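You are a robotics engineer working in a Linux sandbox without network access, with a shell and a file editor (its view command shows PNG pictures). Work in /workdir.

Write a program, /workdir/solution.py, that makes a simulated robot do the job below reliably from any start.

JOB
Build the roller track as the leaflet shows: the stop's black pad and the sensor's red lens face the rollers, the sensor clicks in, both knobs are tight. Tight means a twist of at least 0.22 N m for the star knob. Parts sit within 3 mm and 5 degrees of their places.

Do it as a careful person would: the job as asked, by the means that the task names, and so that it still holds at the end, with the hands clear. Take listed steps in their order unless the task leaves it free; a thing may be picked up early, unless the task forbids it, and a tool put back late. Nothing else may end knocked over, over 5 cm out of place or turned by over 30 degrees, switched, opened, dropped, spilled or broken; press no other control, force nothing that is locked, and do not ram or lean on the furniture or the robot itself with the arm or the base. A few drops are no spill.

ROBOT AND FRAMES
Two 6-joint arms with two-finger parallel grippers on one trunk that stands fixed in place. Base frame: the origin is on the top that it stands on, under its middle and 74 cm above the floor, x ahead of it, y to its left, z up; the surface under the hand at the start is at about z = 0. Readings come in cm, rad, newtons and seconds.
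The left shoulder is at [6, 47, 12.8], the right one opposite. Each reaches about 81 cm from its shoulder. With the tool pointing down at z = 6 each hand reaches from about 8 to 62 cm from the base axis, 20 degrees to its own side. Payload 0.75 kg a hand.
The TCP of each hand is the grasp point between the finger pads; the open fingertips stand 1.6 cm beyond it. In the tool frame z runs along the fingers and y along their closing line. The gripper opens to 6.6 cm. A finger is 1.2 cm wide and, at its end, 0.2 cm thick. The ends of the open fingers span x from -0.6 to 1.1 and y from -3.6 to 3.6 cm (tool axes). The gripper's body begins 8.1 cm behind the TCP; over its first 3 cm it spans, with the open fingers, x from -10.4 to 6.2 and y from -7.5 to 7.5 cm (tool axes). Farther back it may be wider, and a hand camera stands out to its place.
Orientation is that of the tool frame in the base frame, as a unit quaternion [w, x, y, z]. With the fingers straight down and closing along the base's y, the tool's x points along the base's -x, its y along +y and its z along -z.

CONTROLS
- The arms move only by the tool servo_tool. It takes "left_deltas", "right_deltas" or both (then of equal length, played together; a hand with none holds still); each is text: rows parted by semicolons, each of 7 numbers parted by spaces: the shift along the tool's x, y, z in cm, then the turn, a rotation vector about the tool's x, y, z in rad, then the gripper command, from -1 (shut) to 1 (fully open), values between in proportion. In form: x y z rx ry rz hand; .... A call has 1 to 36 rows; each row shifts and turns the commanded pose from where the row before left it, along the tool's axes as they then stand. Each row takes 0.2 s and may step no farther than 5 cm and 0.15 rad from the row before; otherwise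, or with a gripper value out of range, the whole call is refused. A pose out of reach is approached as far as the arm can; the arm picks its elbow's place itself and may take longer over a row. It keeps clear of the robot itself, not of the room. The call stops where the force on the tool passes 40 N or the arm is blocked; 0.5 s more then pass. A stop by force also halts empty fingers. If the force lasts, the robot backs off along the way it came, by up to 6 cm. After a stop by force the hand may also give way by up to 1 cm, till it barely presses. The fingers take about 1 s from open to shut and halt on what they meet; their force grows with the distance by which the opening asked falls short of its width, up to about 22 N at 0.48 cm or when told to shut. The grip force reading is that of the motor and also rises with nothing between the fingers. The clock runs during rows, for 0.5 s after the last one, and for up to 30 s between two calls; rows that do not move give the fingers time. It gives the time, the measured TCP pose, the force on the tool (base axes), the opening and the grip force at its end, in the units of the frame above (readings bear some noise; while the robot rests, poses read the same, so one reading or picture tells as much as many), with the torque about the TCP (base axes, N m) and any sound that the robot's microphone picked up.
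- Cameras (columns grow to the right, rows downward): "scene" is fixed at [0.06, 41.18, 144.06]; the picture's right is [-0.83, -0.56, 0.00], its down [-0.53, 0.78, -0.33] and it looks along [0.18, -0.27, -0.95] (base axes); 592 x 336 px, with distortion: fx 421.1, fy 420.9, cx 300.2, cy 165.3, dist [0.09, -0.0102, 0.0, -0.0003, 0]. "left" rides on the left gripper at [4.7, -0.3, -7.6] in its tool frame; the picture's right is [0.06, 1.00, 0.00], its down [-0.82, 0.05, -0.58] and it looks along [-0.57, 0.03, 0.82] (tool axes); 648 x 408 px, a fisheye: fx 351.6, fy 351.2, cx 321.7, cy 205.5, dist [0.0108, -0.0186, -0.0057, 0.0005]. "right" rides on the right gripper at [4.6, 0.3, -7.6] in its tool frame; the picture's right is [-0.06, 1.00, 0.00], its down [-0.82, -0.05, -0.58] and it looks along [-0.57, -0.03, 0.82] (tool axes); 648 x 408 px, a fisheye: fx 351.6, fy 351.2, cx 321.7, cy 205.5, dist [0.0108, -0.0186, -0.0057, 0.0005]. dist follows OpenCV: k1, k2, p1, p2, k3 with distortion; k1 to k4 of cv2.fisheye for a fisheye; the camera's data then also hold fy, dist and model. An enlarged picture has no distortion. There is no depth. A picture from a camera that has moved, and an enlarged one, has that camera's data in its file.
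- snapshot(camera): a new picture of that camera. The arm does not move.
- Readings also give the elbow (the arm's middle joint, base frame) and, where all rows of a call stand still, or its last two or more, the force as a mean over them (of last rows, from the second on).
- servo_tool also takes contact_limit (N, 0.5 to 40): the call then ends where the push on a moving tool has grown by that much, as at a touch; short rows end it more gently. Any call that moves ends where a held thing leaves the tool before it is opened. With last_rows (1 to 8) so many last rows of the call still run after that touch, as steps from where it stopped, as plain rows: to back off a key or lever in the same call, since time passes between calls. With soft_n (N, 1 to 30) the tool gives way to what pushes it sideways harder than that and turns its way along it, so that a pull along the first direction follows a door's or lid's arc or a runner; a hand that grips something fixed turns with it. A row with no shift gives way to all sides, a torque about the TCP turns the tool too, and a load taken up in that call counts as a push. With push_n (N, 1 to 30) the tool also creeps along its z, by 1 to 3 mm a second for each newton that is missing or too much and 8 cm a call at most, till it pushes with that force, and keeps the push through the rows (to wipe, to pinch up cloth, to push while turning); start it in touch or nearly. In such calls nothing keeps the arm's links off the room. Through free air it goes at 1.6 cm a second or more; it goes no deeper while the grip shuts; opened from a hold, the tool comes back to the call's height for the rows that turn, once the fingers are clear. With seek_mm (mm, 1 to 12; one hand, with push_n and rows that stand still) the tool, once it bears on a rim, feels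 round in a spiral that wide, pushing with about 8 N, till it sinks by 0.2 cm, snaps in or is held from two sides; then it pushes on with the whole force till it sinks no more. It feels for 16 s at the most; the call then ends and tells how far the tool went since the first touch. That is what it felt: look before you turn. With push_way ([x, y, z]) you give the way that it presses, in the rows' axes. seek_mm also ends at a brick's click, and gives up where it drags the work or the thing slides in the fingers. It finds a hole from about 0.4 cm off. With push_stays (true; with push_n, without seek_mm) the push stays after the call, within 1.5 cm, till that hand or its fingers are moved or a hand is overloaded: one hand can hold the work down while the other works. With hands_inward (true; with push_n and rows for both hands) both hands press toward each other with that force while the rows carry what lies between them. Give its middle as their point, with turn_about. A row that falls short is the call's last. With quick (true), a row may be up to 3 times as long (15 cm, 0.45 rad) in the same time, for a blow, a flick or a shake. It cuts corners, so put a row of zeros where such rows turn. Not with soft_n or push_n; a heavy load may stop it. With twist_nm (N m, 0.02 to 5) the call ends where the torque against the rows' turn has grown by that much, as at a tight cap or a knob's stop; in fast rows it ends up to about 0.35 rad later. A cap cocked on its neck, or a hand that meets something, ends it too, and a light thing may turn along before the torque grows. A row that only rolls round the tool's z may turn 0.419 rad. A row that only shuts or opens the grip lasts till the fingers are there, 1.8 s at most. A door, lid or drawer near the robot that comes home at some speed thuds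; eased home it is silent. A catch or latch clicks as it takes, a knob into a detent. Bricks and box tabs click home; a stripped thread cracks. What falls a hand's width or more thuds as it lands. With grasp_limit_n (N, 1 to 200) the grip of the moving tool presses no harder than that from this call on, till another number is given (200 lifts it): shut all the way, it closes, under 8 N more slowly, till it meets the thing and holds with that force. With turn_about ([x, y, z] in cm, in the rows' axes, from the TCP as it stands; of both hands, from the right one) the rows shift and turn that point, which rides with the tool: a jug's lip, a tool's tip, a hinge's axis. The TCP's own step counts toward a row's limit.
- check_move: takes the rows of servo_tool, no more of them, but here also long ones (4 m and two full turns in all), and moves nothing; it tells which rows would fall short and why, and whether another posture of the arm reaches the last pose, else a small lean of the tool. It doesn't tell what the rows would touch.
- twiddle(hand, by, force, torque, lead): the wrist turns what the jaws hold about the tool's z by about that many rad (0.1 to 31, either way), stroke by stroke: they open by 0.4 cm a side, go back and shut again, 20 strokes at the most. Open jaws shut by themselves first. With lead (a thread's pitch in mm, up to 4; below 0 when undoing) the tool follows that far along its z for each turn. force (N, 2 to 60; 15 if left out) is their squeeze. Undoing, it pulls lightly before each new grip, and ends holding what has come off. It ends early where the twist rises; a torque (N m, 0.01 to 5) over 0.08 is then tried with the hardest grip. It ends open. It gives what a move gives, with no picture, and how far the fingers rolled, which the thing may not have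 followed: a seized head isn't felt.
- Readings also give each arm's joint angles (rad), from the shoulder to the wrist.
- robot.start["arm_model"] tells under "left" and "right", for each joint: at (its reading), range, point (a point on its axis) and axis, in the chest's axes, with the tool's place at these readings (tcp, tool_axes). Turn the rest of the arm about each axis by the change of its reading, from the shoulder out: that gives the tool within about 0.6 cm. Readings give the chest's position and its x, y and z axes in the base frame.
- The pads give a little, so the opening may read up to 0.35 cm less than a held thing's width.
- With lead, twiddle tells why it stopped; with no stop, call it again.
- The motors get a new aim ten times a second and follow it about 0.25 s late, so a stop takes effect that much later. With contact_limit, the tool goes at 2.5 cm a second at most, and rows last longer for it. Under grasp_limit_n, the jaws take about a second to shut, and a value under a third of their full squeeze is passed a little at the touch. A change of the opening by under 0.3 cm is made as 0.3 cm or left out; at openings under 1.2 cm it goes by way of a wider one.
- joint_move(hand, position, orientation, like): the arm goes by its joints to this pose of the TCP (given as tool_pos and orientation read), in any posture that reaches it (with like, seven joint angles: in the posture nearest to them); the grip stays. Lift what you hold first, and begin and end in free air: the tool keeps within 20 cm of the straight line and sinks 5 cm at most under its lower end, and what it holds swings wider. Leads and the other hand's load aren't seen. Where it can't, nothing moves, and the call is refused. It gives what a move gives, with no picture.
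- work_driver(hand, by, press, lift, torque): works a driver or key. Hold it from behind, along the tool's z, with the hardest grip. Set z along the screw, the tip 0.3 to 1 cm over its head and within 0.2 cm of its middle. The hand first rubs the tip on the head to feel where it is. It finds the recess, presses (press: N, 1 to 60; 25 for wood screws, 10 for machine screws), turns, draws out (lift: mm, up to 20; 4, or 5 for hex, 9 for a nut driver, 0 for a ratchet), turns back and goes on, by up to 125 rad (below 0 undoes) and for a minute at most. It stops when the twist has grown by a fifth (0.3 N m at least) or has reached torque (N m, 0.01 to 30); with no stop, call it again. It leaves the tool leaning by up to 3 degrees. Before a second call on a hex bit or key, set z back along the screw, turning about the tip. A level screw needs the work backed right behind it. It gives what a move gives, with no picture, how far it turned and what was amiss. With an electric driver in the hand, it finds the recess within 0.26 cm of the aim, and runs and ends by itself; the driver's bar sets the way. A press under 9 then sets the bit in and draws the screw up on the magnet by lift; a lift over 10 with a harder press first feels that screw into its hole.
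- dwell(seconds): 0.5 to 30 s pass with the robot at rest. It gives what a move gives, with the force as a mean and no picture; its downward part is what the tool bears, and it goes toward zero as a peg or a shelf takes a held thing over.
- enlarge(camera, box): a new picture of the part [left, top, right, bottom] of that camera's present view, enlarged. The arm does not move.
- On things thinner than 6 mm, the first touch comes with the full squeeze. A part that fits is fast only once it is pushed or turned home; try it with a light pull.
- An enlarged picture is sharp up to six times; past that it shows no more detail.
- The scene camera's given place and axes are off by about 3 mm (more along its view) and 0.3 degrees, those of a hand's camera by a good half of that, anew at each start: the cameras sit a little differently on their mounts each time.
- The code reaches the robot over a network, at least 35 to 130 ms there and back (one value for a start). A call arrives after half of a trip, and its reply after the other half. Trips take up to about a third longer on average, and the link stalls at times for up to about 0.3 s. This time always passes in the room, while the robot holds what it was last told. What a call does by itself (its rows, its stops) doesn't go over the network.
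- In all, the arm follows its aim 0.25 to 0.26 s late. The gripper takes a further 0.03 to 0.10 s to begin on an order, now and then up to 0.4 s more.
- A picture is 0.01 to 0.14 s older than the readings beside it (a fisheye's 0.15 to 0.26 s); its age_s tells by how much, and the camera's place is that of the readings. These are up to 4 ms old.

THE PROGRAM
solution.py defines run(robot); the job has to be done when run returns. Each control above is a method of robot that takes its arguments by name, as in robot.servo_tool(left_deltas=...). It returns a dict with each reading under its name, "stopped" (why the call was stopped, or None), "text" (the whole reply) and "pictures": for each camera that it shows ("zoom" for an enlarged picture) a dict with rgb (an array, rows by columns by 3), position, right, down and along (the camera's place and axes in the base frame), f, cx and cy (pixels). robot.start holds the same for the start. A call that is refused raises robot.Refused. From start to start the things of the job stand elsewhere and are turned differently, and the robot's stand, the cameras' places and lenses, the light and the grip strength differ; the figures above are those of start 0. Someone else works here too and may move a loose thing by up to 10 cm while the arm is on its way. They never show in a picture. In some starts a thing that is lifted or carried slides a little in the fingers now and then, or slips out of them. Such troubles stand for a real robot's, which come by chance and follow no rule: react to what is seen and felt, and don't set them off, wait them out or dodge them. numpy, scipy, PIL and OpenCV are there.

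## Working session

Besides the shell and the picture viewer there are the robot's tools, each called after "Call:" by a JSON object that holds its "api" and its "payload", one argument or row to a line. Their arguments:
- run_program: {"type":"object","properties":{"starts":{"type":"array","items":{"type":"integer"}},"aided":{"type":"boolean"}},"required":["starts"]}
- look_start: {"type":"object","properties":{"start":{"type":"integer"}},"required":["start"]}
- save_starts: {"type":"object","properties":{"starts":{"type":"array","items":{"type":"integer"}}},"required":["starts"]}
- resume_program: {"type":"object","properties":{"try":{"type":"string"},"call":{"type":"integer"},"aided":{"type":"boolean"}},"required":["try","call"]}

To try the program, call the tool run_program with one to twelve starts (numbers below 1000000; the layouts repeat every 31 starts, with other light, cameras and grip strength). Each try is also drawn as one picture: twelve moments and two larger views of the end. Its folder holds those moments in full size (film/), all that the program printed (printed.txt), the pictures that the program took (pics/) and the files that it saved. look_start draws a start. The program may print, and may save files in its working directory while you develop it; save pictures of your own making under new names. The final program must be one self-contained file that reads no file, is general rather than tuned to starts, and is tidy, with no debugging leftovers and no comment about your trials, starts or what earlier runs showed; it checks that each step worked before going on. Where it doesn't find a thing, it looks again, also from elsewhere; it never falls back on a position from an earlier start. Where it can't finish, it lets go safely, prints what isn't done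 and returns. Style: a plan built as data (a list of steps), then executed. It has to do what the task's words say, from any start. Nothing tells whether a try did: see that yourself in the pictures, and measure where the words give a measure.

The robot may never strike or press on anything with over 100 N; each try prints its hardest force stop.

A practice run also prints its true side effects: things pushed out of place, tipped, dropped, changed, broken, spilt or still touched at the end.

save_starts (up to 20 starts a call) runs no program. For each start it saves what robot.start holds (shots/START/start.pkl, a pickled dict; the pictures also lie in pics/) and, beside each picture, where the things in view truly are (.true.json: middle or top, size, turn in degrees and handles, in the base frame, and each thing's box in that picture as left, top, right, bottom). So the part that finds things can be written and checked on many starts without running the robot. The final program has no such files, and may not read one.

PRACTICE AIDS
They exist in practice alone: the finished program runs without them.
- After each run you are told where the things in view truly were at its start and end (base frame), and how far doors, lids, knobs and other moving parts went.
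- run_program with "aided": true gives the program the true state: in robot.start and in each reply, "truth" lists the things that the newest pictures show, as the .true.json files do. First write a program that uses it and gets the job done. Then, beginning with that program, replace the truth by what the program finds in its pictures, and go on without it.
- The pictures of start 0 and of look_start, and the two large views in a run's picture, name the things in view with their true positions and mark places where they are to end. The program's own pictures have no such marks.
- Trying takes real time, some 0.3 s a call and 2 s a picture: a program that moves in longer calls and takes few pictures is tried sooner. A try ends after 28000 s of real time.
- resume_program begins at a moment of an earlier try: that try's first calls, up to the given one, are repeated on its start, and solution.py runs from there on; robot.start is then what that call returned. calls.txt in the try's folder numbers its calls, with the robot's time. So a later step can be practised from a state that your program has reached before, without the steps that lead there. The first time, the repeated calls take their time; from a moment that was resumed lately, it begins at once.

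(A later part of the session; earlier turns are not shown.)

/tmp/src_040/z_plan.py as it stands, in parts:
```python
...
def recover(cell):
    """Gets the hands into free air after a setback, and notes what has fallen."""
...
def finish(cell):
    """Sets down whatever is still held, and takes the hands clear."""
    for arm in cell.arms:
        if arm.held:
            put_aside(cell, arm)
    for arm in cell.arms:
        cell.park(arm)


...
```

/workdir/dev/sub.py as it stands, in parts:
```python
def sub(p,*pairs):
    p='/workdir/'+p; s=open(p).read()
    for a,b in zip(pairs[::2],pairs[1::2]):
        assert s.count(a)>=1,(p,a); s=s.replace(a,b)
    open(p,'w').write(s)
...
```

Call:
{"api": "run_program", "payload": {
  "starts": [186,188,190,191,193,197,199,201],
  "aided": true
}}

```text
start 186: the program ran to its end; ended at 2315 s after 1145 calls; force stops 0; side effects: none; picture: runs/040_start186/film.png
truly, at the start (base frame, cm): track frame middle [28.9, 3.7, 3.2], turned -82.0 degrees; steel roller middle [34.7, 38.3, 2.2], turned -90.0 degrees; steel roller middle [27.3, -21.6, 2.2], turned -93.0 degrees; steel roller middle [34.8, 27.1, 2.2], turned -90.0 degrees; steel roller middle [26.7, -32.8, 2.2], turned -93.0 degrees; brake roller middle [34.7, 32.7, 2.2], turned -90.0 degrees; brake roller middle [27.0, -27.2, 2.2], turned -93.0 degrees; end stop middle [35.2, -46.7, 2.5], turned -100.0 degrees; guide rail middle [51.5, 26.4, 0.8], turned 87.0 degrees; guide rail middle [56.5, -8.9, 0.8], turned -91.0 degrees; star knob middle [34.2, 46.4, 1.3], turned -68.0 degrees; star knob middle [30.8, 53.0, 1.3], turned -79.0 degrees; photo sensor middle [65.7, -26.2, 1.0], turned -32.0 degrees; roller cradle middle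 [27.0, -27.3, 1.3], turned -93.0 degrees; roller cradle middle [34.7, 32.6, 1.3], turned -90.0 degrees; leaflet middle [69.5, 3.7, 13.3], turned -90.0 degrees
truly, at the end (base frame, cm): track frame middle [28.9, 3.7, 3.2], turned -82.0 degrees; steel roller middle [26.2, 12.6, 3.4], turned -82.0 degrees; steel roller middle [26.9, 8.0, 3.4], turned 98.0 degrees; steel roller middle [25.5, 17.1, 3.4], turned -82.0 degrees; steel roller middle [27.6, 3.5, 3.4], turned 98.0 degrees; brake roller middle [28.7, -5.7, 3.4], turned -82.0 degrees; brake roller middle [28.2, -1.1, 3.4], turned 98.0 degrees; end stop middle [29.5, -10.2, 3.9], turned -82.0 degrees; guide rail middle [38.5, 7.3, 4.9], turned -82.0 degrees; guide rail middle [15.9, 4.1, 4.9], turned -82.0 degrees; star knob middle [38.5, 7.3, 6.9], turned 166.0 degrees; star knob middle [46.1, 42.6, 1.7], turned 93.0 degrees; photo sensor middle [43.4, -5.8, 4.3], turned -82.0 degrees; roller cradle middle [34.7, 32.7, 1.3], turned -90.0 degrees; roller cradle middle [26.9, -27.6, 1.3], turned -93.0 degrees
steel roller in slot 4: dropped
brake roller in slot 6: dropped
end stop in its slot: the end stop does not go home
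star knob 2 tight: dropped
star knob 2 tight: dropped
star knob 2 tight: dropped
star knob 2 tight: the star knob is not where it was
star knob 2 tight: dropped
star knob 2 tight: dropped
star knob 2 tight: dropped
star knob 2 tight: dropped
star knob 2 tight: dropped
star knob 2 tight: dropped
star knob 2 tight: dropped
star knob 2 tight: dropped
hands clear: the star knob has slipped out
Not done: star knob 2 tight

start 188: the program ran to its end; ended at 1329 s after 753 calls; force stops 0; side effects: none; picture: runs/040_start188/film.png
truly, at the start (base frame, cm): track frame middle [29.1, 2.5, 3.2], turned -89.0 degrees; steel roller middle [32.1, 35.8, 2.2], turned -85.0 degrees; steel roller middle [28.3, -23.0, 2.2], turned -96.0 degrees; steel roller middle [33.1, 24.6, 2.2], turned -85.0 degrees; steel roller middle [27.3, -34.1, 2.2], turned -96.0 degrees; brake roller middle [32.6, 30.2, 2.2], turned -85.0 degrees; brake roller middle [27.8, -28.5, 2.2], turned -96.0 degrees; end stop middle [38.6, -41.2, 2.5], turned 92.0 degrees; guide rail middle [50.8, 29.0, 0.8], turned -84.0 degrees; guide rail middle [48.7, -12.4, 0.8], turned -98.0 degrees; star knob middle [34.7, 47.3, 1.3], turned 57.0 degrees; star knob middle [60.6, 30.1, 1.3], turned -120.0 degrees; photo sensor middle [47.8, -35.2, 1.0], turned 100.0 degrees; roller cradle middle [32.6, 30.1, 1.3], turned -85.0 degrees; roller cradle middle [27.8, -28.6, 1.3], turned -96.0 degrees; leaflet middle [67.7, 1.2, 13.3], turned -89.0 degrees
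truly, at the end (base frame, cm): track frame middle [29.0, 2.7, 3.2], turned -89.0 degrees; steel roller middle [27.4, 11.8, 3.4], turned 91.0 degrees; steel roller middle [27.4, 7.2, 3.4], turned 91.0 degrees; steel roller middle [27.4, 16.4, 3.4], turned -88.0 degrees; steel roller middle [27.6, 2.6, 3.4], turned 91.0 degrees; brake roller middle [27.8, -6.6, 3.4], turned -89.0 degrees; brake roller middle [27.7, -2.0, 3.4], turned -89.0 degrees; end stop middle [28.0, -11.2, 3.9], turned -89.0 degrees; guide rail middle [16.2, 4.7, 4.9], turned -89.0 degrees; guide rail middle [39.0, 5.2, 4.9], turned -89.0 degrees; star knob middle [16.1, 4.6, 6.9], turned -62.0 degrees; star knob middle [38.9, 5.2, 6.9], turned -151.0 degrees; photo sensor middle [42.3, -8.4, 4.3], turned -89.0 degrees; roller cradle middle [32.6, 30.2, 1.3], turned -85.0 degrees; roller cradle middle [27.8, -28.6, 1.3], turned -95.0 degrees
steel roller in slot 1: the steel roller has slipped out
sensor clicked in: dropped
The roller track is built.

start 190: the program ran to its end; ended at 3380 s after 1553 calls; force stops 0; side effects: none; picture: runs/040_start190/film.png
truly, at the start (base frame, cm): track frame middle [27.4, -6.7, 3.2], turned -162.0 degrees; steel roller middle [23.0, 27.3, 2.2], turned -90.0 degrees; steel roller middle [35.2, -31.7, 2.2], turned -83.0 degrees; steel roller middle [22.9, 16.1, 2.2], turned -90.0 degrees; steel roller middle [36.5, -42.9, 2.2], turned -83.0 degrees; brake roller middle [22.9, 21.7, 2.2], turned -90.0 degrees; brake roller middle [35.8, -37.3, 2.2], turned -83.0 degrees; end stop middle [30.6, -55.2, 2.5], turned 78.0 degrees; guide rail middle [54.0, 15.2, 0.8], turned -86.0 degrees; guide rail middle [53.3, -24.8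, 0.8], turned -85.0 degrees; star knob middle [48.6, 42.8, 1.3], turned 67.0 degrees; star knob middle [38.5, 41.8, 1.3], turned 121.0 degrees; photo sensor middle [64.5, -35.4, 1.0], turned -84.0 degrees; roller cradle middle [35.8, -37.4, 1.3], turned -83.0 degrees; roller cradle middle [22.9, 21.6, 1.3], turned -90.0 degrees; leaflet middle [68.6, -6.4, 13.3], turned -93.0 degrees
truly, at the end (base frame, cm): track frame middle [27.4, -6.7, 3.2], turned -162.0 degrees; steel roller middle [31.3, -4.0, 3.4], turned 18.0 degrees; steel roller middle [35.6, -2.6, 3.4], turned 18.0 degrees; steel roller middle [40.0, -1.1, 3.4], turned 18.0 degrees; steel roller middle [26.8, -5.3, 3.4], turned 18.0 degrees; brake roller middle [22.5, -6.7, 3.4], turned -162.0 degrees; brake roller middle [18.1, -8.1, 3.4], turned 18.0 degrees; end stop middle [13.7, -9.5, 3.9], turned -162.0 degrees; guide rail middle [25.5, 6.2, 4.9], turned 18.0 degrees; guide rail middle [32.6, -15.5, 4.9], turned -162.0 degrees; star knob middle [31.7, -12.8, 5.0], turned 18.0 degrees; star knob middle [37.1, -18.6, 1.7], turned -142.0 degrees; photo sensor middle [20.5, -22.6, 4.3], turned -162.0 degrees; roller cradle middle [35.8, -37.3, 1.3], turned -84.0 degrees; roller cradle middle [22.9, 21.6, 1.3], turned -91.0 degrees
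guide rail 1 on its pins: dropped
star knob 1 tight: dropped
star knob 1 tight: dropped
star knob 1 tight: dropped
star knob 1 tight: the star knob is not where it was
star knob 1 tight: dropped
star knob 1 tight: dropped
star knob 1 tight: the star knob was not grasped
star knob 1 tight: dropped
star knob 1 tight: dropped
star knob 1 tight: dropped
star knob 1 tight: dropped
star knob 1 tight: dropped
hands clear: the star knob has slipped out
Not done: star knob 1 tight, star knob 2 tight

start 191: the program ran to its end; ended at 3909 s after 1714 calls; force stops 0; side effects: track knob0 on the floor; picture: runs/040_start191/film.png
truly, at the start (base frame, cm): track frame middle [32.1, -6.9, 3.2], turned -94.0 degrees; steel roller middle [35.9, 27.9, 2.2], turned -88.0 degrees; steel roller middle [33.4, -29.2, 2.2], turned -86.0 degrees; steel roller middle [36.4, 16.7, 2.2], turned -88.0 degrees; steel roller middle [34.1, -40.4, 2.2], turned -86.0 degrees; brake roller middle [36.1, 22.3, 2.2], turned -88.0 degrees; brake roller middle [33.7, -34.8, 2.2], turned -86.0 degrees; end stop middle [29.1, -57.7, 2.5], turned 78.0 degrees; guide rail middle [54.4, 11.1, 0.8], turned -91.0 degrees; guide rail middle [50.8, -25.7, 0.8], turned -89.0 degrees; star knob middle [36.4, 36.2, 1.3], turned -118.0 degrees; star knob middle [17.7, 33.9, 1.3], turned -91.0 degrees; photo sensor middle [64.4, -34.5, 1.0], turned 50.0 degrees; roller cradle middle [36.1, 22.2, 1.3], turned -88.0 degrees; roller cradle middle [33.7, -34.9, 1.3], turned -86.0 degrees; leaflet middle [67.9, 3.6, 13.3], turned -93.0 degrees
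truly, at the end (base frame, cm): track frame middle [32.1, -6.9, 3.2], turned -94.0 degrees; steel roller middle [31.2, 2.3, 3.4], turned -94.0 degrees; steel roller middle [30.9, -2.2, 3.4], turned -94.0 degrees; steel roller middle [31.6, 6.9, 3.4], turned 86.0 degrees; steel roller middle [30.8, -6.8, 3.4], turned -94.0 degrees; brake roller middle [30.0, -16.1, 3.4], turned -94.0 degrees; brake roller middle [30.4, -11.4, 3.4], turned 86.0 degrees; end stop middle [29.6, -20.6, 3.9], turned -94.0 degrees; guide rail middle [42.2, -5.4, 4.9], turned -94.0 degrees; guide rail middle [19.4, -3.7, 4.9], turned -94.0 degrees; star knob middle [51.3, -37.4, 1.3], turned 78.0 degrees; photo sensor middle [44.2, -19.2, 4.3], turned -94.0 degrees; roller cradle middle [33.7, -34.8, 1.3], turned -87.0 degrees; roller cradle middle [36.1, 22.3, 1.3], turned -88.0 degrees
steel roller in slot 4: dropped
star knob 1 tight: dropped
star knob 1 tight: dropped
star knob 1 tight: dropped
star knob 1 tight: dropped
star knob 1 tight: dropped
star knob 1 tight: dropped
star knob 1 tight: dropped
star knob 1 tight: dropped
star knob 1 tight: dropped
star knob 1 tight: dropped
star knob 1 tight: dropped
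star knob 1 tight: dropped
hands clear: the star knob has slipped out
Not done: star knob 1 tight, star knob 2 tight

start 193: the program ran to its end; ended at 1688 s after 902 calls; force stops 0; side effects: none; picture: runs/040_start193/film.png
truly, at the start (base frame, cm): track frame middle [31.2, -8.2, 3.2], turned -89.0 degrees; steel roller middle [38.3, 30.3, 2.2], turned -92.0 degrees; steel roller middle [34.5, -29.8, 2.2], turned -90.0 degrees; steel roller middle [38.0, 19.1, 2.2], turned -92.0 degrees; steel roller middle [34.5, -41.0, 2.2], turned -90.0 degrees; brake roller middle [38.1, 24.7, 2.2], turned -92.0 degrees; brake roller middle [34.5, -35.4, 2.2], turned -90.0 degrees; end stop middle [38.2, -56.8, 2.5], turned -67.0 degrees; guide rail middle [53.8, 11.3, 0.8], turned -89.0 degrees; guide rail middle [53.3, -22.7, 0.8], turned 99.0 degrees; star knob middle [34.7, 38.1, 1.3], turned -103.0 degrees; star knob middle [41.6, 43.0, 1.3], turned -134.0 degrees; photo sensor middle [60.7, -38.0, 1.0], turned -3.0 degrees; roller cradle middle [34.5, -35.5, 1.3], turned -90.0 degrees; roller cradle middle [38.1, 24.7, 1.3], turned -92.0 degrees
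truly, at the end (base frame, cm): track frame middle [31.2, -8.2, 3.2], turned -89.0 degrees; steel roller middle [29.5, 0.9, 3.4], turned -89.0 degrees; steel roller middle [29.6, -3.7, 3.4], turned -89.0 degrees; steel roller middle [29.5, 5.5, 3.4], turned 91.0 degrees; steel roller middle [29.7, -8.3, 3.4], turned -89.0 degrees; brake roller middle [30.1, -17.5, 3.4], turned 91.0 degrees; brake roller middle [29.9, -12.9, 3.4], turned 92.0 degrees; end stop middle [30.2, -22.1, 3.9], turned -89.0 degrees; guide rail middle [18.3, -6.3, 4.9], turned -89.0 degrees; guide rail middle [41.2, -5.8, 4.9], turned 91.0 degrees; star knob middle [41.1, -5.7, 6.9], turned -62.0 degrees; star knob middle [18.3, -6.3, 6.9], turned 56.0 degrees; photo sensor middle [44.4, -19.4, 4.3], turned -89.0 degrees; roller cradle middle [34.5, -35.5, 1.3], turned -90.0 degrees; roller cradle middle [38.1, 24.7, 1.3], turned -92.0 degrees
sensor clicked in: dropped
sensor clicked in: dropped
sensor clicked in: dropped
star knob 2 tight: dropped
The roller track is built.

start 197: the program ran to its end; ended at 2566 s after 1203 calls; force stops 0; side effects: none; picture: runs/040_start197/film.png
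truly, at the start (base frame, cm): track frame middle [28.1, -6.9, 3.2], turned -83.0 degrees; steel roller middle [29.5, 27.2, 2.2], turned -90.0 degrees; steel roller middle [32.7, -34.2, 2.2], turned -89.0 degrees; steel roller middle [29.5, 16.0, 2.2], turned -90.0 degrees; steel roller middle [32.9, -45.4, 2.2], turned -89.0 degrees; brake roller middle [29.5, 21.6, 2.2], turned -90.0 degrees; brake roller middle [32.8, -39.8, 2.2], turned -89.0 degrees; end stop middle [38.9, -59.5, 2.5], turned 105.0 degrees; guide rail middle [48.9, 34.4, 0.8], turned -80.0 degrees; guide rail middle [49.9, -19.5, 0.8], turned -100.0 degrees; star knob middle [27.2, 38.6, 1.3], turned -33.0 degrees; star knob middle [31.4, 46.8, 1.3], turned 0.0 degrees; photo sensor middle [51.7, -39.3, 1.0], turned 30.0 degrees; roller cradle middle [32.8, -39.8, 1.3], turned -89.0 degrees; roller cradle middle [29.5, 21.5, 1.3], turned -90.0 degrees
truly, at the end (base frame, cm): track frame middle [28.1, -6.9, 3.2], turned -83.0 degrees; steel roller middle [25.6, 2.0, 3.4], turned -83.0 degrees; steel roller middle [26.1, -2.5, 3.4], turned 97.0 degrees; steel roller middle [25.1, 6.6, 3.4], turned 97.0 degrees; steel roller middle [26.6, -7.1, 3.4], turned -83.0 degrees; brake roller middle [27.7, -16.2, 3.4], turned 97.0 degrees; brake roller middle [27.3, -11.6, 3.4], turned 97.0 degrees; end stop middle [28.4, -20.9, 3.9], turned -83.0 degrees; guide rail middle [15.0, -6.1, 4.9], turned 97.0 degrees; guide rail middle [37.8, -3.5, 4.9], turned -83.0 degrees; star knob middle [37.2, -28.0, 1.3], turned -111.0 degrees; star knob middle [58.6, -46.7, 1.3], turned -168.0 degrees; photo sensor middle [42.3, -16.8, 4.3], turned -83.0 degrees; roller cradle middle [32.8, -39.9, 1.3], turned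 -89.0 degrees; roller cradle middle [29.5, 21.7, 1.3], turned -90.0 degrees
sensor clicked in: dropped
star knob 1 tight: dropped
star knob 1 tight: dropped
star knob 1 tight: dropped
star knob 1 tight: dropped
star knob 1 tight: dropped
star knob 1 tight: dropped
star knob 1 tight: dropped
star knob 1 tight: dropped
star knob 1 tight: the star knob is not where it was
star knob 1 tight: dropped
star knob 1 tight: dropped
star knob 1 tight: dropped
hands clear: the star knob has slipped out
Not done: star knob 1 tight, star knob 2 tight

start 199: the program ran to its end; ended at 1989 s after 1031 calls; force stops 0; side effects: none; picture: runs/040_start199/film.png
truly, at the start (base frame, cm): track frame middle [28.2, -3.0, 3.2], turned -174.0 degrees; steel roller middle [33.0, 31.4, 2.2], turned -96.0 degrees; steel roller middle [29.0, -24.9, 2.2], turned -94.0 degrees; steel roller middle [31.8, 20.3, 2.2], turned -96.0 degrees; steel roller middle [28.3, -36.0, 2.2], turned -94.0 degrees; brake roller middle [32.4, 25.9, 2.2], turned -96.0 degrees; brake roller middle [28.7, -30.4, 2.2], turned -94.0 degrees; end stop middle [40.7, -54.0, 2.5], turned -121.0 degrees; guide rail middle [53.9, 23.7, 0.8], turned -80.0 degrees; guide rail middle [52.0, -6.2, 0.8], turned -78.0 degrees; star knob middle [43.2, 47.4, 1.3], turned -120.0 degrees; star knob middle [28.5, 47.2, 1.3], turned -37.0 degrees; photo sensor middle [64.3, -31.2, 1.0], turned -50.0 degrees; roller cradle middle [28.7, -30.5, 1.3], turned -94.0 degrees; roller cradle middle [32.4, 25.8, 1.3], turned -96.0 degrees; leaflet middle [69.3, -3.3, 13.3], turned -89.0 degrees
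truly, at the end (base frame, cm): track frame middle [28.2, -3.0, 3.2], turned -174.0 degrees; steel roller middle [32.6, -1.1, 3.4], turned -174.0 degrees; steel roller middle [37.2, -0.5, 3.4], turned 6.0 degrees; steel roller middle [41.7, -0.1, 3.4], turned -174.0 degrees; steel roller middle [28.1, -1.5, 3.4], turned 6.0 degrees; brake roller middle [18.8, -2.6, 3.4], turned -174.0 degrees; brake roller middle [23.5, -2.0, 3.4], turned 6.0 degrees; end stop middle [14.3, -3.0, 3.9], turned -174.0 degrees; guide rail middle [29.0, 10.0, 4.9], turned 6.0 degrees; guide rail middle [31.6, -12.6, 4.9], turned 6.0 degrees; star knob middle [35.1, 17.8, 1.9], turned -129.0 degrees; star knob middle [31.6, -12.6, 6.9], turned 61.0 degrees; photo sensor middle [18.3, -17.1, 4.3], turned -174.0 degrees; roller cradle middle [28.7, -30.5, 1.3], turned -94.0 degrees; roller cradle middle [32.4, 25.9, 1.3], turned -96.0 degrees
sensor clicked in: dropped
star knob 1 tight: dropped
star knob 2 tight: dropped
star knob 2 tight: dropped
star knob 2 tight: dropped
star knob 2 tight: dropped
star knob 2 tight: dropped
star knob 2 tight: dropped
star knob 2 tight: dropped
star knob 2 tight: dropped
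star knob 2 tight: dropped
star knob 2 tight: dropped
star knob 2 tight: dropped
star knob 2 tight: dropped
hands clear: the star knob has slipped out
Not done: star knob 2 tight

start 201: the program ran to its end; ended at 1905 s after 1082 calls; force stops 0; side effects: none; picture: runs/040_start201/film.png
truly, at the start (base frame, cm): track frame middle [23.4, -5.2, 3.2], turned -91.0 degrees; steel roller middle [26.6, 30.7, 2.2], turned -95.0 degrees; steel roller middle [35.7, -27.8, 2.2], turned -93.0 degrees; steel roller middle [25.7, 19.5, 2.2], turned -95.0 degrees; steel roller middle [35.1, -39.0, 2.2], turned -93.0 degrees; brake roller middle [26.2, 25.1, 2.2], turned -95.0 degrees; brake roller middle [35.4, -33.4, 2.2], turned -93.0 degrees; end stop middle [29.7, -56.1, 2.5], turned -19.0 degrees; guide rail middle [56.0, 29.4, 0.8], turned -112.0 degrees; guide rail middle [59.7, -48.1, 0.8], turned -81.0 degrees; star knob middle [19.8, 41.0, 1.3], turned -73.0 degrees; star knob middle [40.3, 38.0, 1.3], turned -1.0 degrees; photo sensor middle [45.3, -50.1, 1.0], turned -90.0 degrees; roller cradle middle [35.4, -33.5, 1.3], turned -93.0 degrees; roller cradle middle [26.2, 25.1, 1.3], turned -95.0 degrees
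truly, at the end (base frame, cm): track frame middle [23.3, -5.1, 3.2], turned -91.0 degrees; steel roller middle [22.1, 4.0, 3.4], turned 89.0 degrees; steel roller middle [22.0, -0.5, 3.4], turned 89.0 degrees; steel roller middle [22.2, 8.6, 3.4], turned -91.0 degrees; steel roller middle [21.9, -5.1, 3.4], turned -91.0 degrees; brake roller middle [21.8, -14.4, 3.4], turned 89.0 degrees; brake roller middle [21.9, -9.7, 3.4], turned 89.0 degrees; end stop middle [21.5, -19.0, 3.9], turned -91.0 degrees; guide rail middle [33.3, -3.1, 4.9], turned -91.0 degrees; guide rail middle [10.6, -2.5, 4.9], turned -91.0 degrees; star knob middle [10.6, -2.6, 6.9], turned -6.0 degrees; star knob middle [33.4, -3.1, 6.9], turned 9.0 degrees; photo sensor middle [36.1, -16.9, 4.3], turned -91.0 degrees; roller cradle middle [35.4, -33.5, 1.3], turned -93.0 degrees; roller cradle middle [26.2, 25.0, 1.3], turned -95.0 degrees
star knob 2 tight: dropped
star knob 2 tight: dropped
star knob 2 tight: dropped
The roller track is built.
```

```bash
cd /workdir; for d in runs/040*; do echo "== $d"; cat $d/printed.txt | cut -c1-150 | head -16; grep -c CRASH $d/dev.log; done
```

```text
== runs/040_start186
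steel roller in slot 4: dropped
brake roller in slot 6: dropped
end stop in its slot: the end stop does not go home
star knob 2 tight: dropped
star knob 2 tight: dropped
star knob 2 tight: dropped
star knob 2 tight: the star knob is not where it was
star knob 2 tight: dropped
star knob 2 tight: dropped
star knob 2 tight: dropped
star knob 2 tight: dropped
star knob 2 tight: dropped
star knob 2 tight: dropped
star knob 2 tight: dropped
star knob 2 tight: dropped
hands clear: the star knob has slipped out
0
== runs/040_start188
steel roller in slot 1: the steel roller has slipped out
sensor clicked in: dropped
The roller track is built.
0
== runs/040_start190
guide rail 1 on its pins: dropped
star knob 1 tight: dropped
star knob 1 tight: dropped
star knob 1 tight: dropped
star knob 1 tight: the star knob is not where it was
star knob 1 tight: dropped
star knob 1 tight: dropped
star knob 1 tight: the star knob was not grasped
star knob 1 tight: dropped
star knob 1 tight: dropped
star knob 1 tight: dropped
star knob 1 tight: dropped
star knob 1 tight: dropped
hands clear: the star knob has slipped out
Not done: star knob 1 tight, star knob 2 tight
0
== runs/040_start191
steel roller in slot 4: dropped
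star knob 1 tight: dropped
star knob 1 tight: dropped
star knob 1 tight: dropped
star knob 1 tight: dropped
star knob 1 tight: dropped
star knob 1 tight: dropped
star knob 1 tight: dropped
star knob 1 tight: dropped
star knob 1 tight: dropped
star knob 1 tight: dropped
star knob 1 tight: dropped
star knob 1 tight: dropped
hands clear: the star knob has slipped out
Not done: star knob 1 tight, star knob 2 tight
0
== runs/040_start193
sensor clicked in: dropped
sensor clicked in: dropped
sensor clicked in: dropped
star knob 2 tight: dropped
The roller track is built.
0
== runs/040_start197
sensor clicked in: dropped
star knob 1 tight: dropped
star knob 1 tight: dropped
star knob 1 tight: dropped
star knob 1 tight: dropped
star knob 1 tight: dropped
star knob 1 tight: dropped
star knob 1 tight: dropped
star knob 1 tight: dropped
star knob 1 tight: the star knob is not where it was
star knob 1 tight: dropped
star knob 1 tight: dropped
star knob 1 tight: dropped
hands clear: the star knob has slipped out
Not done: star knob 1 tight, star knob 2 tight
0
== runs/040_start199
sensor clicked in: dropped
star knob 1 tight: dropped
star knob 2 tight: dropped
star knob 2 tight: dropped
star knob 2 tight: dropped
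star knob 2 tight: dropped
star knob 2 tight: dropped
star knob 2 tight: dropped
star knob 2 tight: dropped
star knob 2 tight: dropped
star knob 2 tight: dropped
star knob 2 tight: dropped
star knob 2 tight: dropped
star knob 2 tight: dropped
hands clear: the star knob has slipped out
Not done: star knob 2 tight
0
== runs/040_start201
star knob 2 tight: dropped
star knob 2 tight: dropped
star knob 2 tight: dropped
The roller track is built.
0
```

```bash
cd /workdir; grep -E 'DROP|NOT F|plan star|SETB' runs/040_start191/dev.log | grep -v "SETBACK dropped" | cut -c1-230 | sed -n '2,40p'; for r in 186 190 197; do echo == $r; grep -B6 -E "SETBACK the (star|end)" runs/040_start$r/dev.log | grep -v "travel\|sort\|stray?" | cut -c1-150; done
```

```text
542|901 plan star knob [('left', 0, '0', [36.0, 36.0]), ('left', 0, '0', [12.0, 6.0]), ('right', 106, '0', [12.0, 6.0]), ('right', 106, '0', [42.0, -5.0])]
557|931 plan star knob [('left', 204, '0', [36.0, 36.0]), ('left', 204, '0', [12.0, 6.0]), ('right', 106, '0', [12.0, 6.0]), ('right', 106, '0', [42.0, -5.0])]
558|934 DROP star knob [36.12 34.06 10.52] in frame [-38.93   3.12  10.58]
576|990 plan star knob [('left', 59, '7', [31.0, 37.0]), ('left', 59, '10', [17.0, 26.0]), ('right', 154, '9', [17.0, 26.0]), ('right', 154, '7', [47.0, -48.0]), ('right', 104, '0', [47.0, -48.0]), ('right', 104, '0', [42.0, -5.0]
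590|1027 plan star knob [('left', 204, '0', [31.0, 37.0]), ('left', 204, '8', [17.0, 26.0]), ('right', 154, '9', [17.0, 26.0]), ('right', 154, '7', [47.0, -48.0]), ('right', 104, '0', [47.0, -48.0]), ('right', 104, '0', [42.0, -5.
592|1042 DROP star knob [17.46 25.39  7.22] in frame [-29.05 -14.94   7.34]
1318|2993 NOT FOUND ['star knob']
1318|2993 plan star knob [('left', 35, '2', [17.0, 34.0]), ('left', 35, '1', [12.0, 6.0]), ('right', 102, '0', [12.0, 6.0]), ('right', 102, '0', [42.0, -5.0])]
1332|3019 DROP star knob [17.07 34.29  2.72] in frame [-37.91 -15.94   2.85]
1350|3068 plan star knob [('left', 35, '2', [17.0, 34.0]), ('left', 35, '1', [12.0, 6.0]), ('right', 102, '0', [12.0, 6.0]), ('right', 102, '0', [42.0, -5.0])]
1366|3092 plan star knob [('left', 204, '0', [17.0, 34.0]), ('left', 204, '1', [12.0, 6.0]), ('right', 102, '0', [12.0, 6.0]), ('right', 102, '0', [42.0, -5.0])]
1368|3102 DROP star knob [11.93  6.11  4.79] in frame [ -9.45 -19.21   4.89]
1390|3150 plan star knob [('right', 178, '5', [11.0, 6.0]), ('right', 178, '5', [52.0, -47.0]), ('right', 131, '2', [52.0, -47.0]), ('right', 131, '6', [53.0, -44.0]), ('right', 102, '0', [53.0, -44.0]), ('right', 102, '0', [42.0,
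1409|3197 plan star knob [('right', 204, '0', [11.0, 6.0]), ('right', 204, '3', [52.0, -47.0]), ('right', 131, '2', [52.0, -47.0]), ('right', 131, '6', [53.0, -44.0]), ('right', 102, '0', [53.0, -44.0]), ('right', 102, '0', [42.0,
1411|3211 DROP star knob [ 50.86 -39.96  14.03] in frame [33.96 22.71 13.89]
1429|3258 plan star knob [('right', 142, '3', [52.0, -39.0]), ('right', 142, '6', [55.0, -27.0]), ('right', 104, '0', [55.0, -27.0]), ('right', 104, '0', [42.0, -5.0])]
1444|3284 plan star knob [('right', 204, '0', [52.0, -39.0]), ('right', 204, '6', [55.0, -27.0]), ('right', 107, '0', [55.0, -27.0]), ('right', 107, '0', [42.0, -5.0])]
1458|3307 plan star knob [('right', 107, '0', [55.0, -27.0]), ('right', 107, '0', [42.0, -5.0])]
1472|3333 plan star knob [('right', 204, '0', [55.0, -27.0]), ('right', 204, '0', [42.0, -5.0])]
1474|3344 DROP star knob [ 46.75 -11.03  10.56] in frame [ 5.36 16.68 10.47]
1496|3389 plan star knob [('right', 203, '4', [55.0, -12.0]), ('right', 203, '2', [43.0, -48.0]), ('right', 161, '7', [43.0, -48.0]), ('right', 161, '8', [58.0, -44.0]), ('right', 156, '7', [58.0, -44.0]), ('right', 156, '8', [43.
1510|3428 plan star knob [('right', 204, '0', [55.0, -12.0]), ('right', 204, '0', [43.0, -48.0]), ('right', 161, '7', [43.0, -48.0]), ('right', 161, '8', [58.0, -44.0]), ('right', 156, '7', [58.0, -44.0]), ('right', 156, '8', [43.
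1511|3448 DROP star knob [ 43.27 -47.97   4.73] in frame [42.43 15.65  4.6 ]
1529|3498 plan star knob [('right', 171, '7', [44.0, -49.0]), ('right', 171, '8', [58.0, -44.0]), ('right', 166, '7', [58.0, -44.0]), ('right', 166, '8', [43.0, -48.0]), ('right', 102, '0', [43.0, -48.0]), ('right', 102, '0', [42.
1544|3526 plan star knob [('right', 204, '0', [44.0, -49.0]), ('right', 204, '6', [59.0, -49.0]), ('right', 166, '7', [59.0, -49.0]), ('right', 166, '8', [43.0, -48.0]), ('right', 104, '0', [43.0, -48.0]), ('right', 104, '0', [42.
1545|3530 DROP star knob [ 43.57 -48.66   7.44] in frame [43.11 16.01  7.31]
1564|3578 plan star knob [('right', 171, '7', [44.0, -48.0]), ('right', 171, '8', [59.0, -49.0]), ('right', 166, '7', [59.0, -49.0]), ('right', 166, '8', [43.0, -48.0]), ('right', 104, '0', [43.0, -48.0]), ('right', 104, '0', [42.
1577|3604 plan star knob [('right', 204, '0', [44.0, -48.0]), ('right', 204, '6', [59.0, -49.0]), ('right', 166, '7', [59.0, -49.0]), ('right', 166, '8', [43.0, -48.0]), ('right', 104, '0', [43.0, -48.0]), ('right', 104, '0', [42.
1579|3613 DROP star knob [ 53.38 -47.18   5.43] in frame [40.98 25.69  5.25]
1597|3661 plan star knob [('right', 131, '1', [54.0, -50.0]), ('right', 131, '6', [53.0, -44.0]), ('right', 106, '0', [53.0, -44.0]), ('right', 106, '0', [42.0, -5.0])]
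1612|3683 plan star knob [('right', 204, '0', [54.0, -51.0]), ('right', 204, '6', [53.0, -44.0]), ('right', 102, '0', [53.0, -44.0]), ('right', 102, '0', [42.0, -5.0])]
1624|3706 plan star knob [('right', 105, '0', [53.0, -44.0]), ('right', 105, '0', [42.0, -5.0])]
1637|3722 plan star knob [('right', 204, '0', [53.0, -44.0]), ('right', 204, '0', [42.0, -5.0])]
1639|3726 DROP star knob [ 53.1  -41.31  10.84] in frame [35.13 25.05 10.68]
1658|3779 plan star knob [('right', 181, '8', [51.0, -38.0]), ('right', 181, '8', [59.0, -47.0]), ('right', 174, '9', [59.0, -47.0]), ('right', 174, '6', [11.0, -16.0]), ('right', 106, '0', [11.0, -16.0]), ('right', 106, '0', [42.
1672|3804 plan star knob [('right', 204, '0', [50.0, -37.0]), ('right', 204, '6', [57.0, -45.0]), ('right', 174, '9', [57.0, -45.0]), ('right', 174, '6', [11.0, -16.0]), ('right', 103, '0', [11.0, -16.0]), ('right', 103, '0', [42.
1673|3808 DROP star knob [ 50.35 -37.51   5.25] in frame [31.52 22.03  5.11]
1695|3862 plan star knob [('right', 181, '8', [50.0, -38.0]), ('right', 181, '8', [57.0, -45.0]), ('right', 174, '9', [57.0, -45.0]), ('right', 174, '6', [11.0, -16.0]), ('right', 103, '0', [11.0, -16.0]), ('right', 103, '0', [42.
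1708|3887 plan star knob [('right', 204, '0', [49.0, -38.0]), ('right', 204, '6', [57.0, -45.0]), ('right', 174, '9', [57.0, -45.0]), ('right', 174, '6', [11.0, -16.0]), ('right', 104, '0', [11.0, -16.0]), ('right', 104, '0', [42.
== 186
346|584 settled 0.08
347|586 gate 2.30 [ 0.02 -0.01 -0.    0.02 -0.22  0.11] [-0.6  0.5  0.5]
348|587 gate 1.15 [ 0.07  0.01 -0.02 -0.1   0.11 -0.21] [-0.3  0.6 -0.5]
349|589 gate 1.15 [ 0.07  0.23 -0.12 -0.08  0.09 -0.29] [ 3.4  5.2 -3. ]
350|590 gate 0.50 [ 0.08  0.22  0.04  0.5  -0.16  0.06] [-3.3 -4.5 -0.4]
351|591 down [-0.02  0.01  0.5   0.36  0.39  0.08] [-4.7 -5.2 11.1]
351|591 SETBACK the end stop does not go home
--
738|1355 fit#252  left  x2.2 star knob m0.97 n42 d0.20/0.2 e[-0.63  0.21 -0.05] ; cradle m0.76 n223 d0.21/0.3 e[-0.43  0.01  0.12]
742|1360 fit#253  left  x0.8 star knob m0.00 n71 d0.03/0.0 e[-5.88 -0.62 -0.05] ; cradle m0.94 n91 d0.05/0.1 e[-0.37 -0.06  0.13]
742|1360 fit#254 w left  x3.6 star knob m0.17 n23 d5.18/5.5 e[-5.88 -0.62 -0.05] ; cradle m0.94 n91 d0.05/0.1 e[-0.37 -0.06  0.13]
742|1360 SETBACK the star knob is not where it was
--
1139|2298 plan star knob [('left', 204, '0', [56.0, 56.0]), ('left', 204, '7', [60.0, 45.0]), ('left', 2, '0', [60.0, 45.0]), ('left', 2, '0', [16.0, 
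1140|2301 DROP star knob [55.69 54.75  6.09] in frame [-44.11  35.61   5.94]
1142|2304 SETBACK dropped
1142|2304 ==== STEP hands clear 0
1143|2311 SETBACK the star knob has slipped out
== 190
708|1330 fit#209  left  x0.6 star knob m0.94 n41 d0.18/0.1 e[-0.01 -0.12 -0.05]
712|1335 fit#210  left  x0.0 star knob m0.00 n67 d0.00/0.0 e[ 0.23 -7.32 -0.05]
712|1335 fit#211 w left  x3.5 star knob m0.17 n21 d5.17/4.4 e[ 0.23 -7.32 -0.05]
712|1335 SETBACK the star knob is not where it was
--
1307|2775 fit#538  left  x1.1 star knob m0.93 n68 d0.05/0.2 e[-0.04  0.06 -0.08] ; cradle m0.84 n235 d0.07/0.1 e[ 0.07 -0.03  0.02]
1307|2775 settled 0.09
1312|2781 settled 0.82
1314|2783 fit#539  left  x1.1 star knob m0.87 n79 d0.02/0.2 e[-0.02  0.03 -0.11] ; cradle m0.81 n205 d0.04/0.1 e[ 0.13 -0.06  0.02]
1315|2784 GRIP star knob 0.0 [-0.16 -0.38 -0.79  1.42 -0.64  0.05]
1316|2787 SETBACK the star knob was not grasped
--
1545|3353 plan star knob [('right', 204, '0', [42.0, -25.0]), ('right', 204, '0', [33.0, -16.0])]
1547|3360 DROP star knob [ 38.8  -20.69  10.63] in frame [-4.19 18.15 10.67]
1549|3363 SETBACK dropped
1549|3363 ==== STEP hands clear 0
1550|3369 SETBACK the star knob has slipped out
== 197
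1073|2252 plan star knob [('right', 180, '10', [28.0, -30.0]), ('right', 180, '8', [57.0, -47.0]), ('right', 174, '9', [57.0, -47.0]), ('right', 174, 
1077|2271 fit#418  right  x0.8 star knob m0.00 n37 d0.04/0.0 e[-9.44 -2.   -0.05] ; cradle m0.82 n155 d0.15/0.1 e[ 0.24 -0.35  0.01]
1077|2271 fit#419 w right  x3.1 star knob m0.36 n9 d4.68/0.1 e[-9.44 -2.   -0.05] ; cradle m0.82 n148 d0.15/0.1 e[ 0.24 -0.35  0.01]
1077|2271 SETBACK the star knob is not where it was
--
1197|2547 plan star knob [('right', 204, '0', [59.0, -47.0]), ('right', 204, '6', [57.0, -49.0]), ('right', 146, '7', [57.0, -49.0]), ('right', 146, '
1198|2550 DROP star knob [ 59.08 -47.17   9.34] in frame [45.48 27.36  9.38]
1200|2553 SETBACK dropped
1200|2553 ==== STEP hands clear 0
1201|2560 SETBACK the star knob has slipped out
```

```bash
cd /workdir; python3 - <<'E'
import sys; sys.path.insert(0,'dev')
from sub import sub,cut
sub('src/z_plan.py','''    """Sets down whatever is still held, and takes the hands clear."""
''','''    """Sets down whatever is still held, and takes the hands clear."""
    recover(cell)
''')
E
python3 dev/mock.py 2 9 | cut -c1-200; python3 dev/build.py --final; python3 -m py_compile solution.py && echo compiled; grep -n -i -E "DEV|#D|#F|open\(|pickle|truth|trial|debug|import |start [0-9]|todo" solution.py; awk 'length>120' solution.py | wc -l; sed -n '1,45p' solution.py; sed -n '/^Step = /,$p' solution.py | tail -62; rm -rf /tmp/src_final; cp -r src /tmp/src_final; md5sum solution.py
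```

```text
2 630s 313 calls cpu 10  L0+0 L0+0 R0+0 R0+0 R0+0 L0+0 R0+0 R0+0/R5+6/R0+0 R1+2 L0+0 L1+0 L0+0  set()
9 609s 298 calls cpu 7  L0+0 L0+0 R0+1 R0+0 R0+0 L0+0 R1+0 R5+6/R0+0 L3+3 L0+0 L0+0 L0+0  set()
2265 lines
compiled
12:import collections
13:import contextlib
14:import functools
15:import itertools
17:import cv2
18:import numpy as np
19:from scipy.linalg import block_diag
20:from scipy.spatial import ConvexHull
21:from scipy.spatial.transform import Rotation
0
"""Builds the roller track of the leaflet with a two-armed robot.

The job is the list PLAN at the end of this file; run() carries it out step by step.

Things are found by matching the edges of their known shapes to the pictures. One filter keeps
the poses of all things together with the errors of the arms and cameras, so each look also
makes the hands more exact. For each part a planner picks the hand, the grasp and, if need be,
a place to take it anew. Each part is looked at before it is gripped, over its seat and after it
is let go. A check that fails raises a Setback; the step is then tried again from what is seen.
"""

import collections
import contextlib
import functools
import itertools

import cv2
import numpy as np
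from scipy.linalg import block_diag
from scipy.spatial import ConvexHull
from scipy.spatial.transform import Rotation

# --------------------------------------------------------------------------------------
# Poses: 4 x 4 matrices, lengths in cm, angles in rad
# --------------------------------------------------------------------------------------

DEG = np.pi / 180
UP = np.array([0.0, 0.0, 1.0])


def pose(position=(0, 0, 0), rotation=None):
    T = np.eye(4)
    T[:3, 3] = position
    if rotation is not None:
        T[:3, :3] = rotation
    return T


def turn(vector):
    return Rotation.from_rotvec(np.array(vector, float)).as_matrix()


def turn_vector(R):
    return Rotation.from_matrix(R[:3, :3]).as_rotvec()

    """Takes a step back or up: the first on which the hand's room gets no tighter, else the roomiest."""
    inward = shifted(arm.pose, unit(shoulder(arm.side) - arm.pose[:3, 3]) + UP)
    ways = [arm.pose @ pose((0, 0, -2))] * (not arm.held) + [raised(arm.pose, 2), inward]
    ways = [arm.within_reach(way) for way in ways]
    room, *rooms = cell.clearance(arm, [arm.pose] + ways, arm.gap, loaded=False)
    arm.line(ways[np.minimum(rooms, min(room, 0.5) - 0.1).argmax()], 0.5, free=False)


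def recover(cell):
    """Gets the hands into free air after a setback, and notes what has fallen."""
    for arm in cell.arms:
        if arm.held and arm.gap < 0.5:
            cell.miss(arm.held)
            arm.held = None
        if not arm.held and not arm.opening:
            arm.set_opening(min(arm.gap + SLACK, WIDE))
        for _ in range(4):
            if cell.clearance(arm, [arm.pose], arm.gap)[0] < 1:
                back_off(cell, arm)


def attempt(cell, name, action):
    """Tries an action again and again, recovering in between. Tells whether it got done."""
    for count in range(TRIES):
        try:
            if count:
                recover(cell)
            action()
            return True
        except Exception as trouble:        # whatever it is, the hands must not be left holding something
            print(f"{name}: {trouble if isinstance(trouble, Setback) else repr(trouble)}")
    return False


def carry_out(cell, step):
    cell.look_for_lost()
    cell.find_frame()
    part = part_for(cell, step)
    part.tries += 1
    check_seated(cell, step.skill(cell, part, step.seat), part, step.seat)
    part.put(part.level(over(step.seat.pose[2, 3])), on_bench(0.04, 0.2), cell.frame)
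    part.fitted = True


def finish(cell):
    """Sets down whatever is still held, and takes the hands clear."""
    recover(cell)
    for arm in cell.arms:
        if arm.held:
            put_aside(cell, arm)
    for arm in cell.arms:
        cell.park(arm)


def run(robot):
    cell, steps = Cell(robot), list(PLAN)
    if attempt(cell, "survey", cell.survey):
        while steps and attempt(cell, steps[0].name, functools.partial(carry_out, cell, steps[0])):
            steps.pop(0)
    if not attempt(cell, "hands clear", functools.partial(finish, cell)):
        print("Not done: hands clear")
    print("Not done: " + ", ".join(step.name for step in steps) if steps else "The roller track is built.")
c518c01caf1450ea6630a2cb46817c3a  solution.py
```

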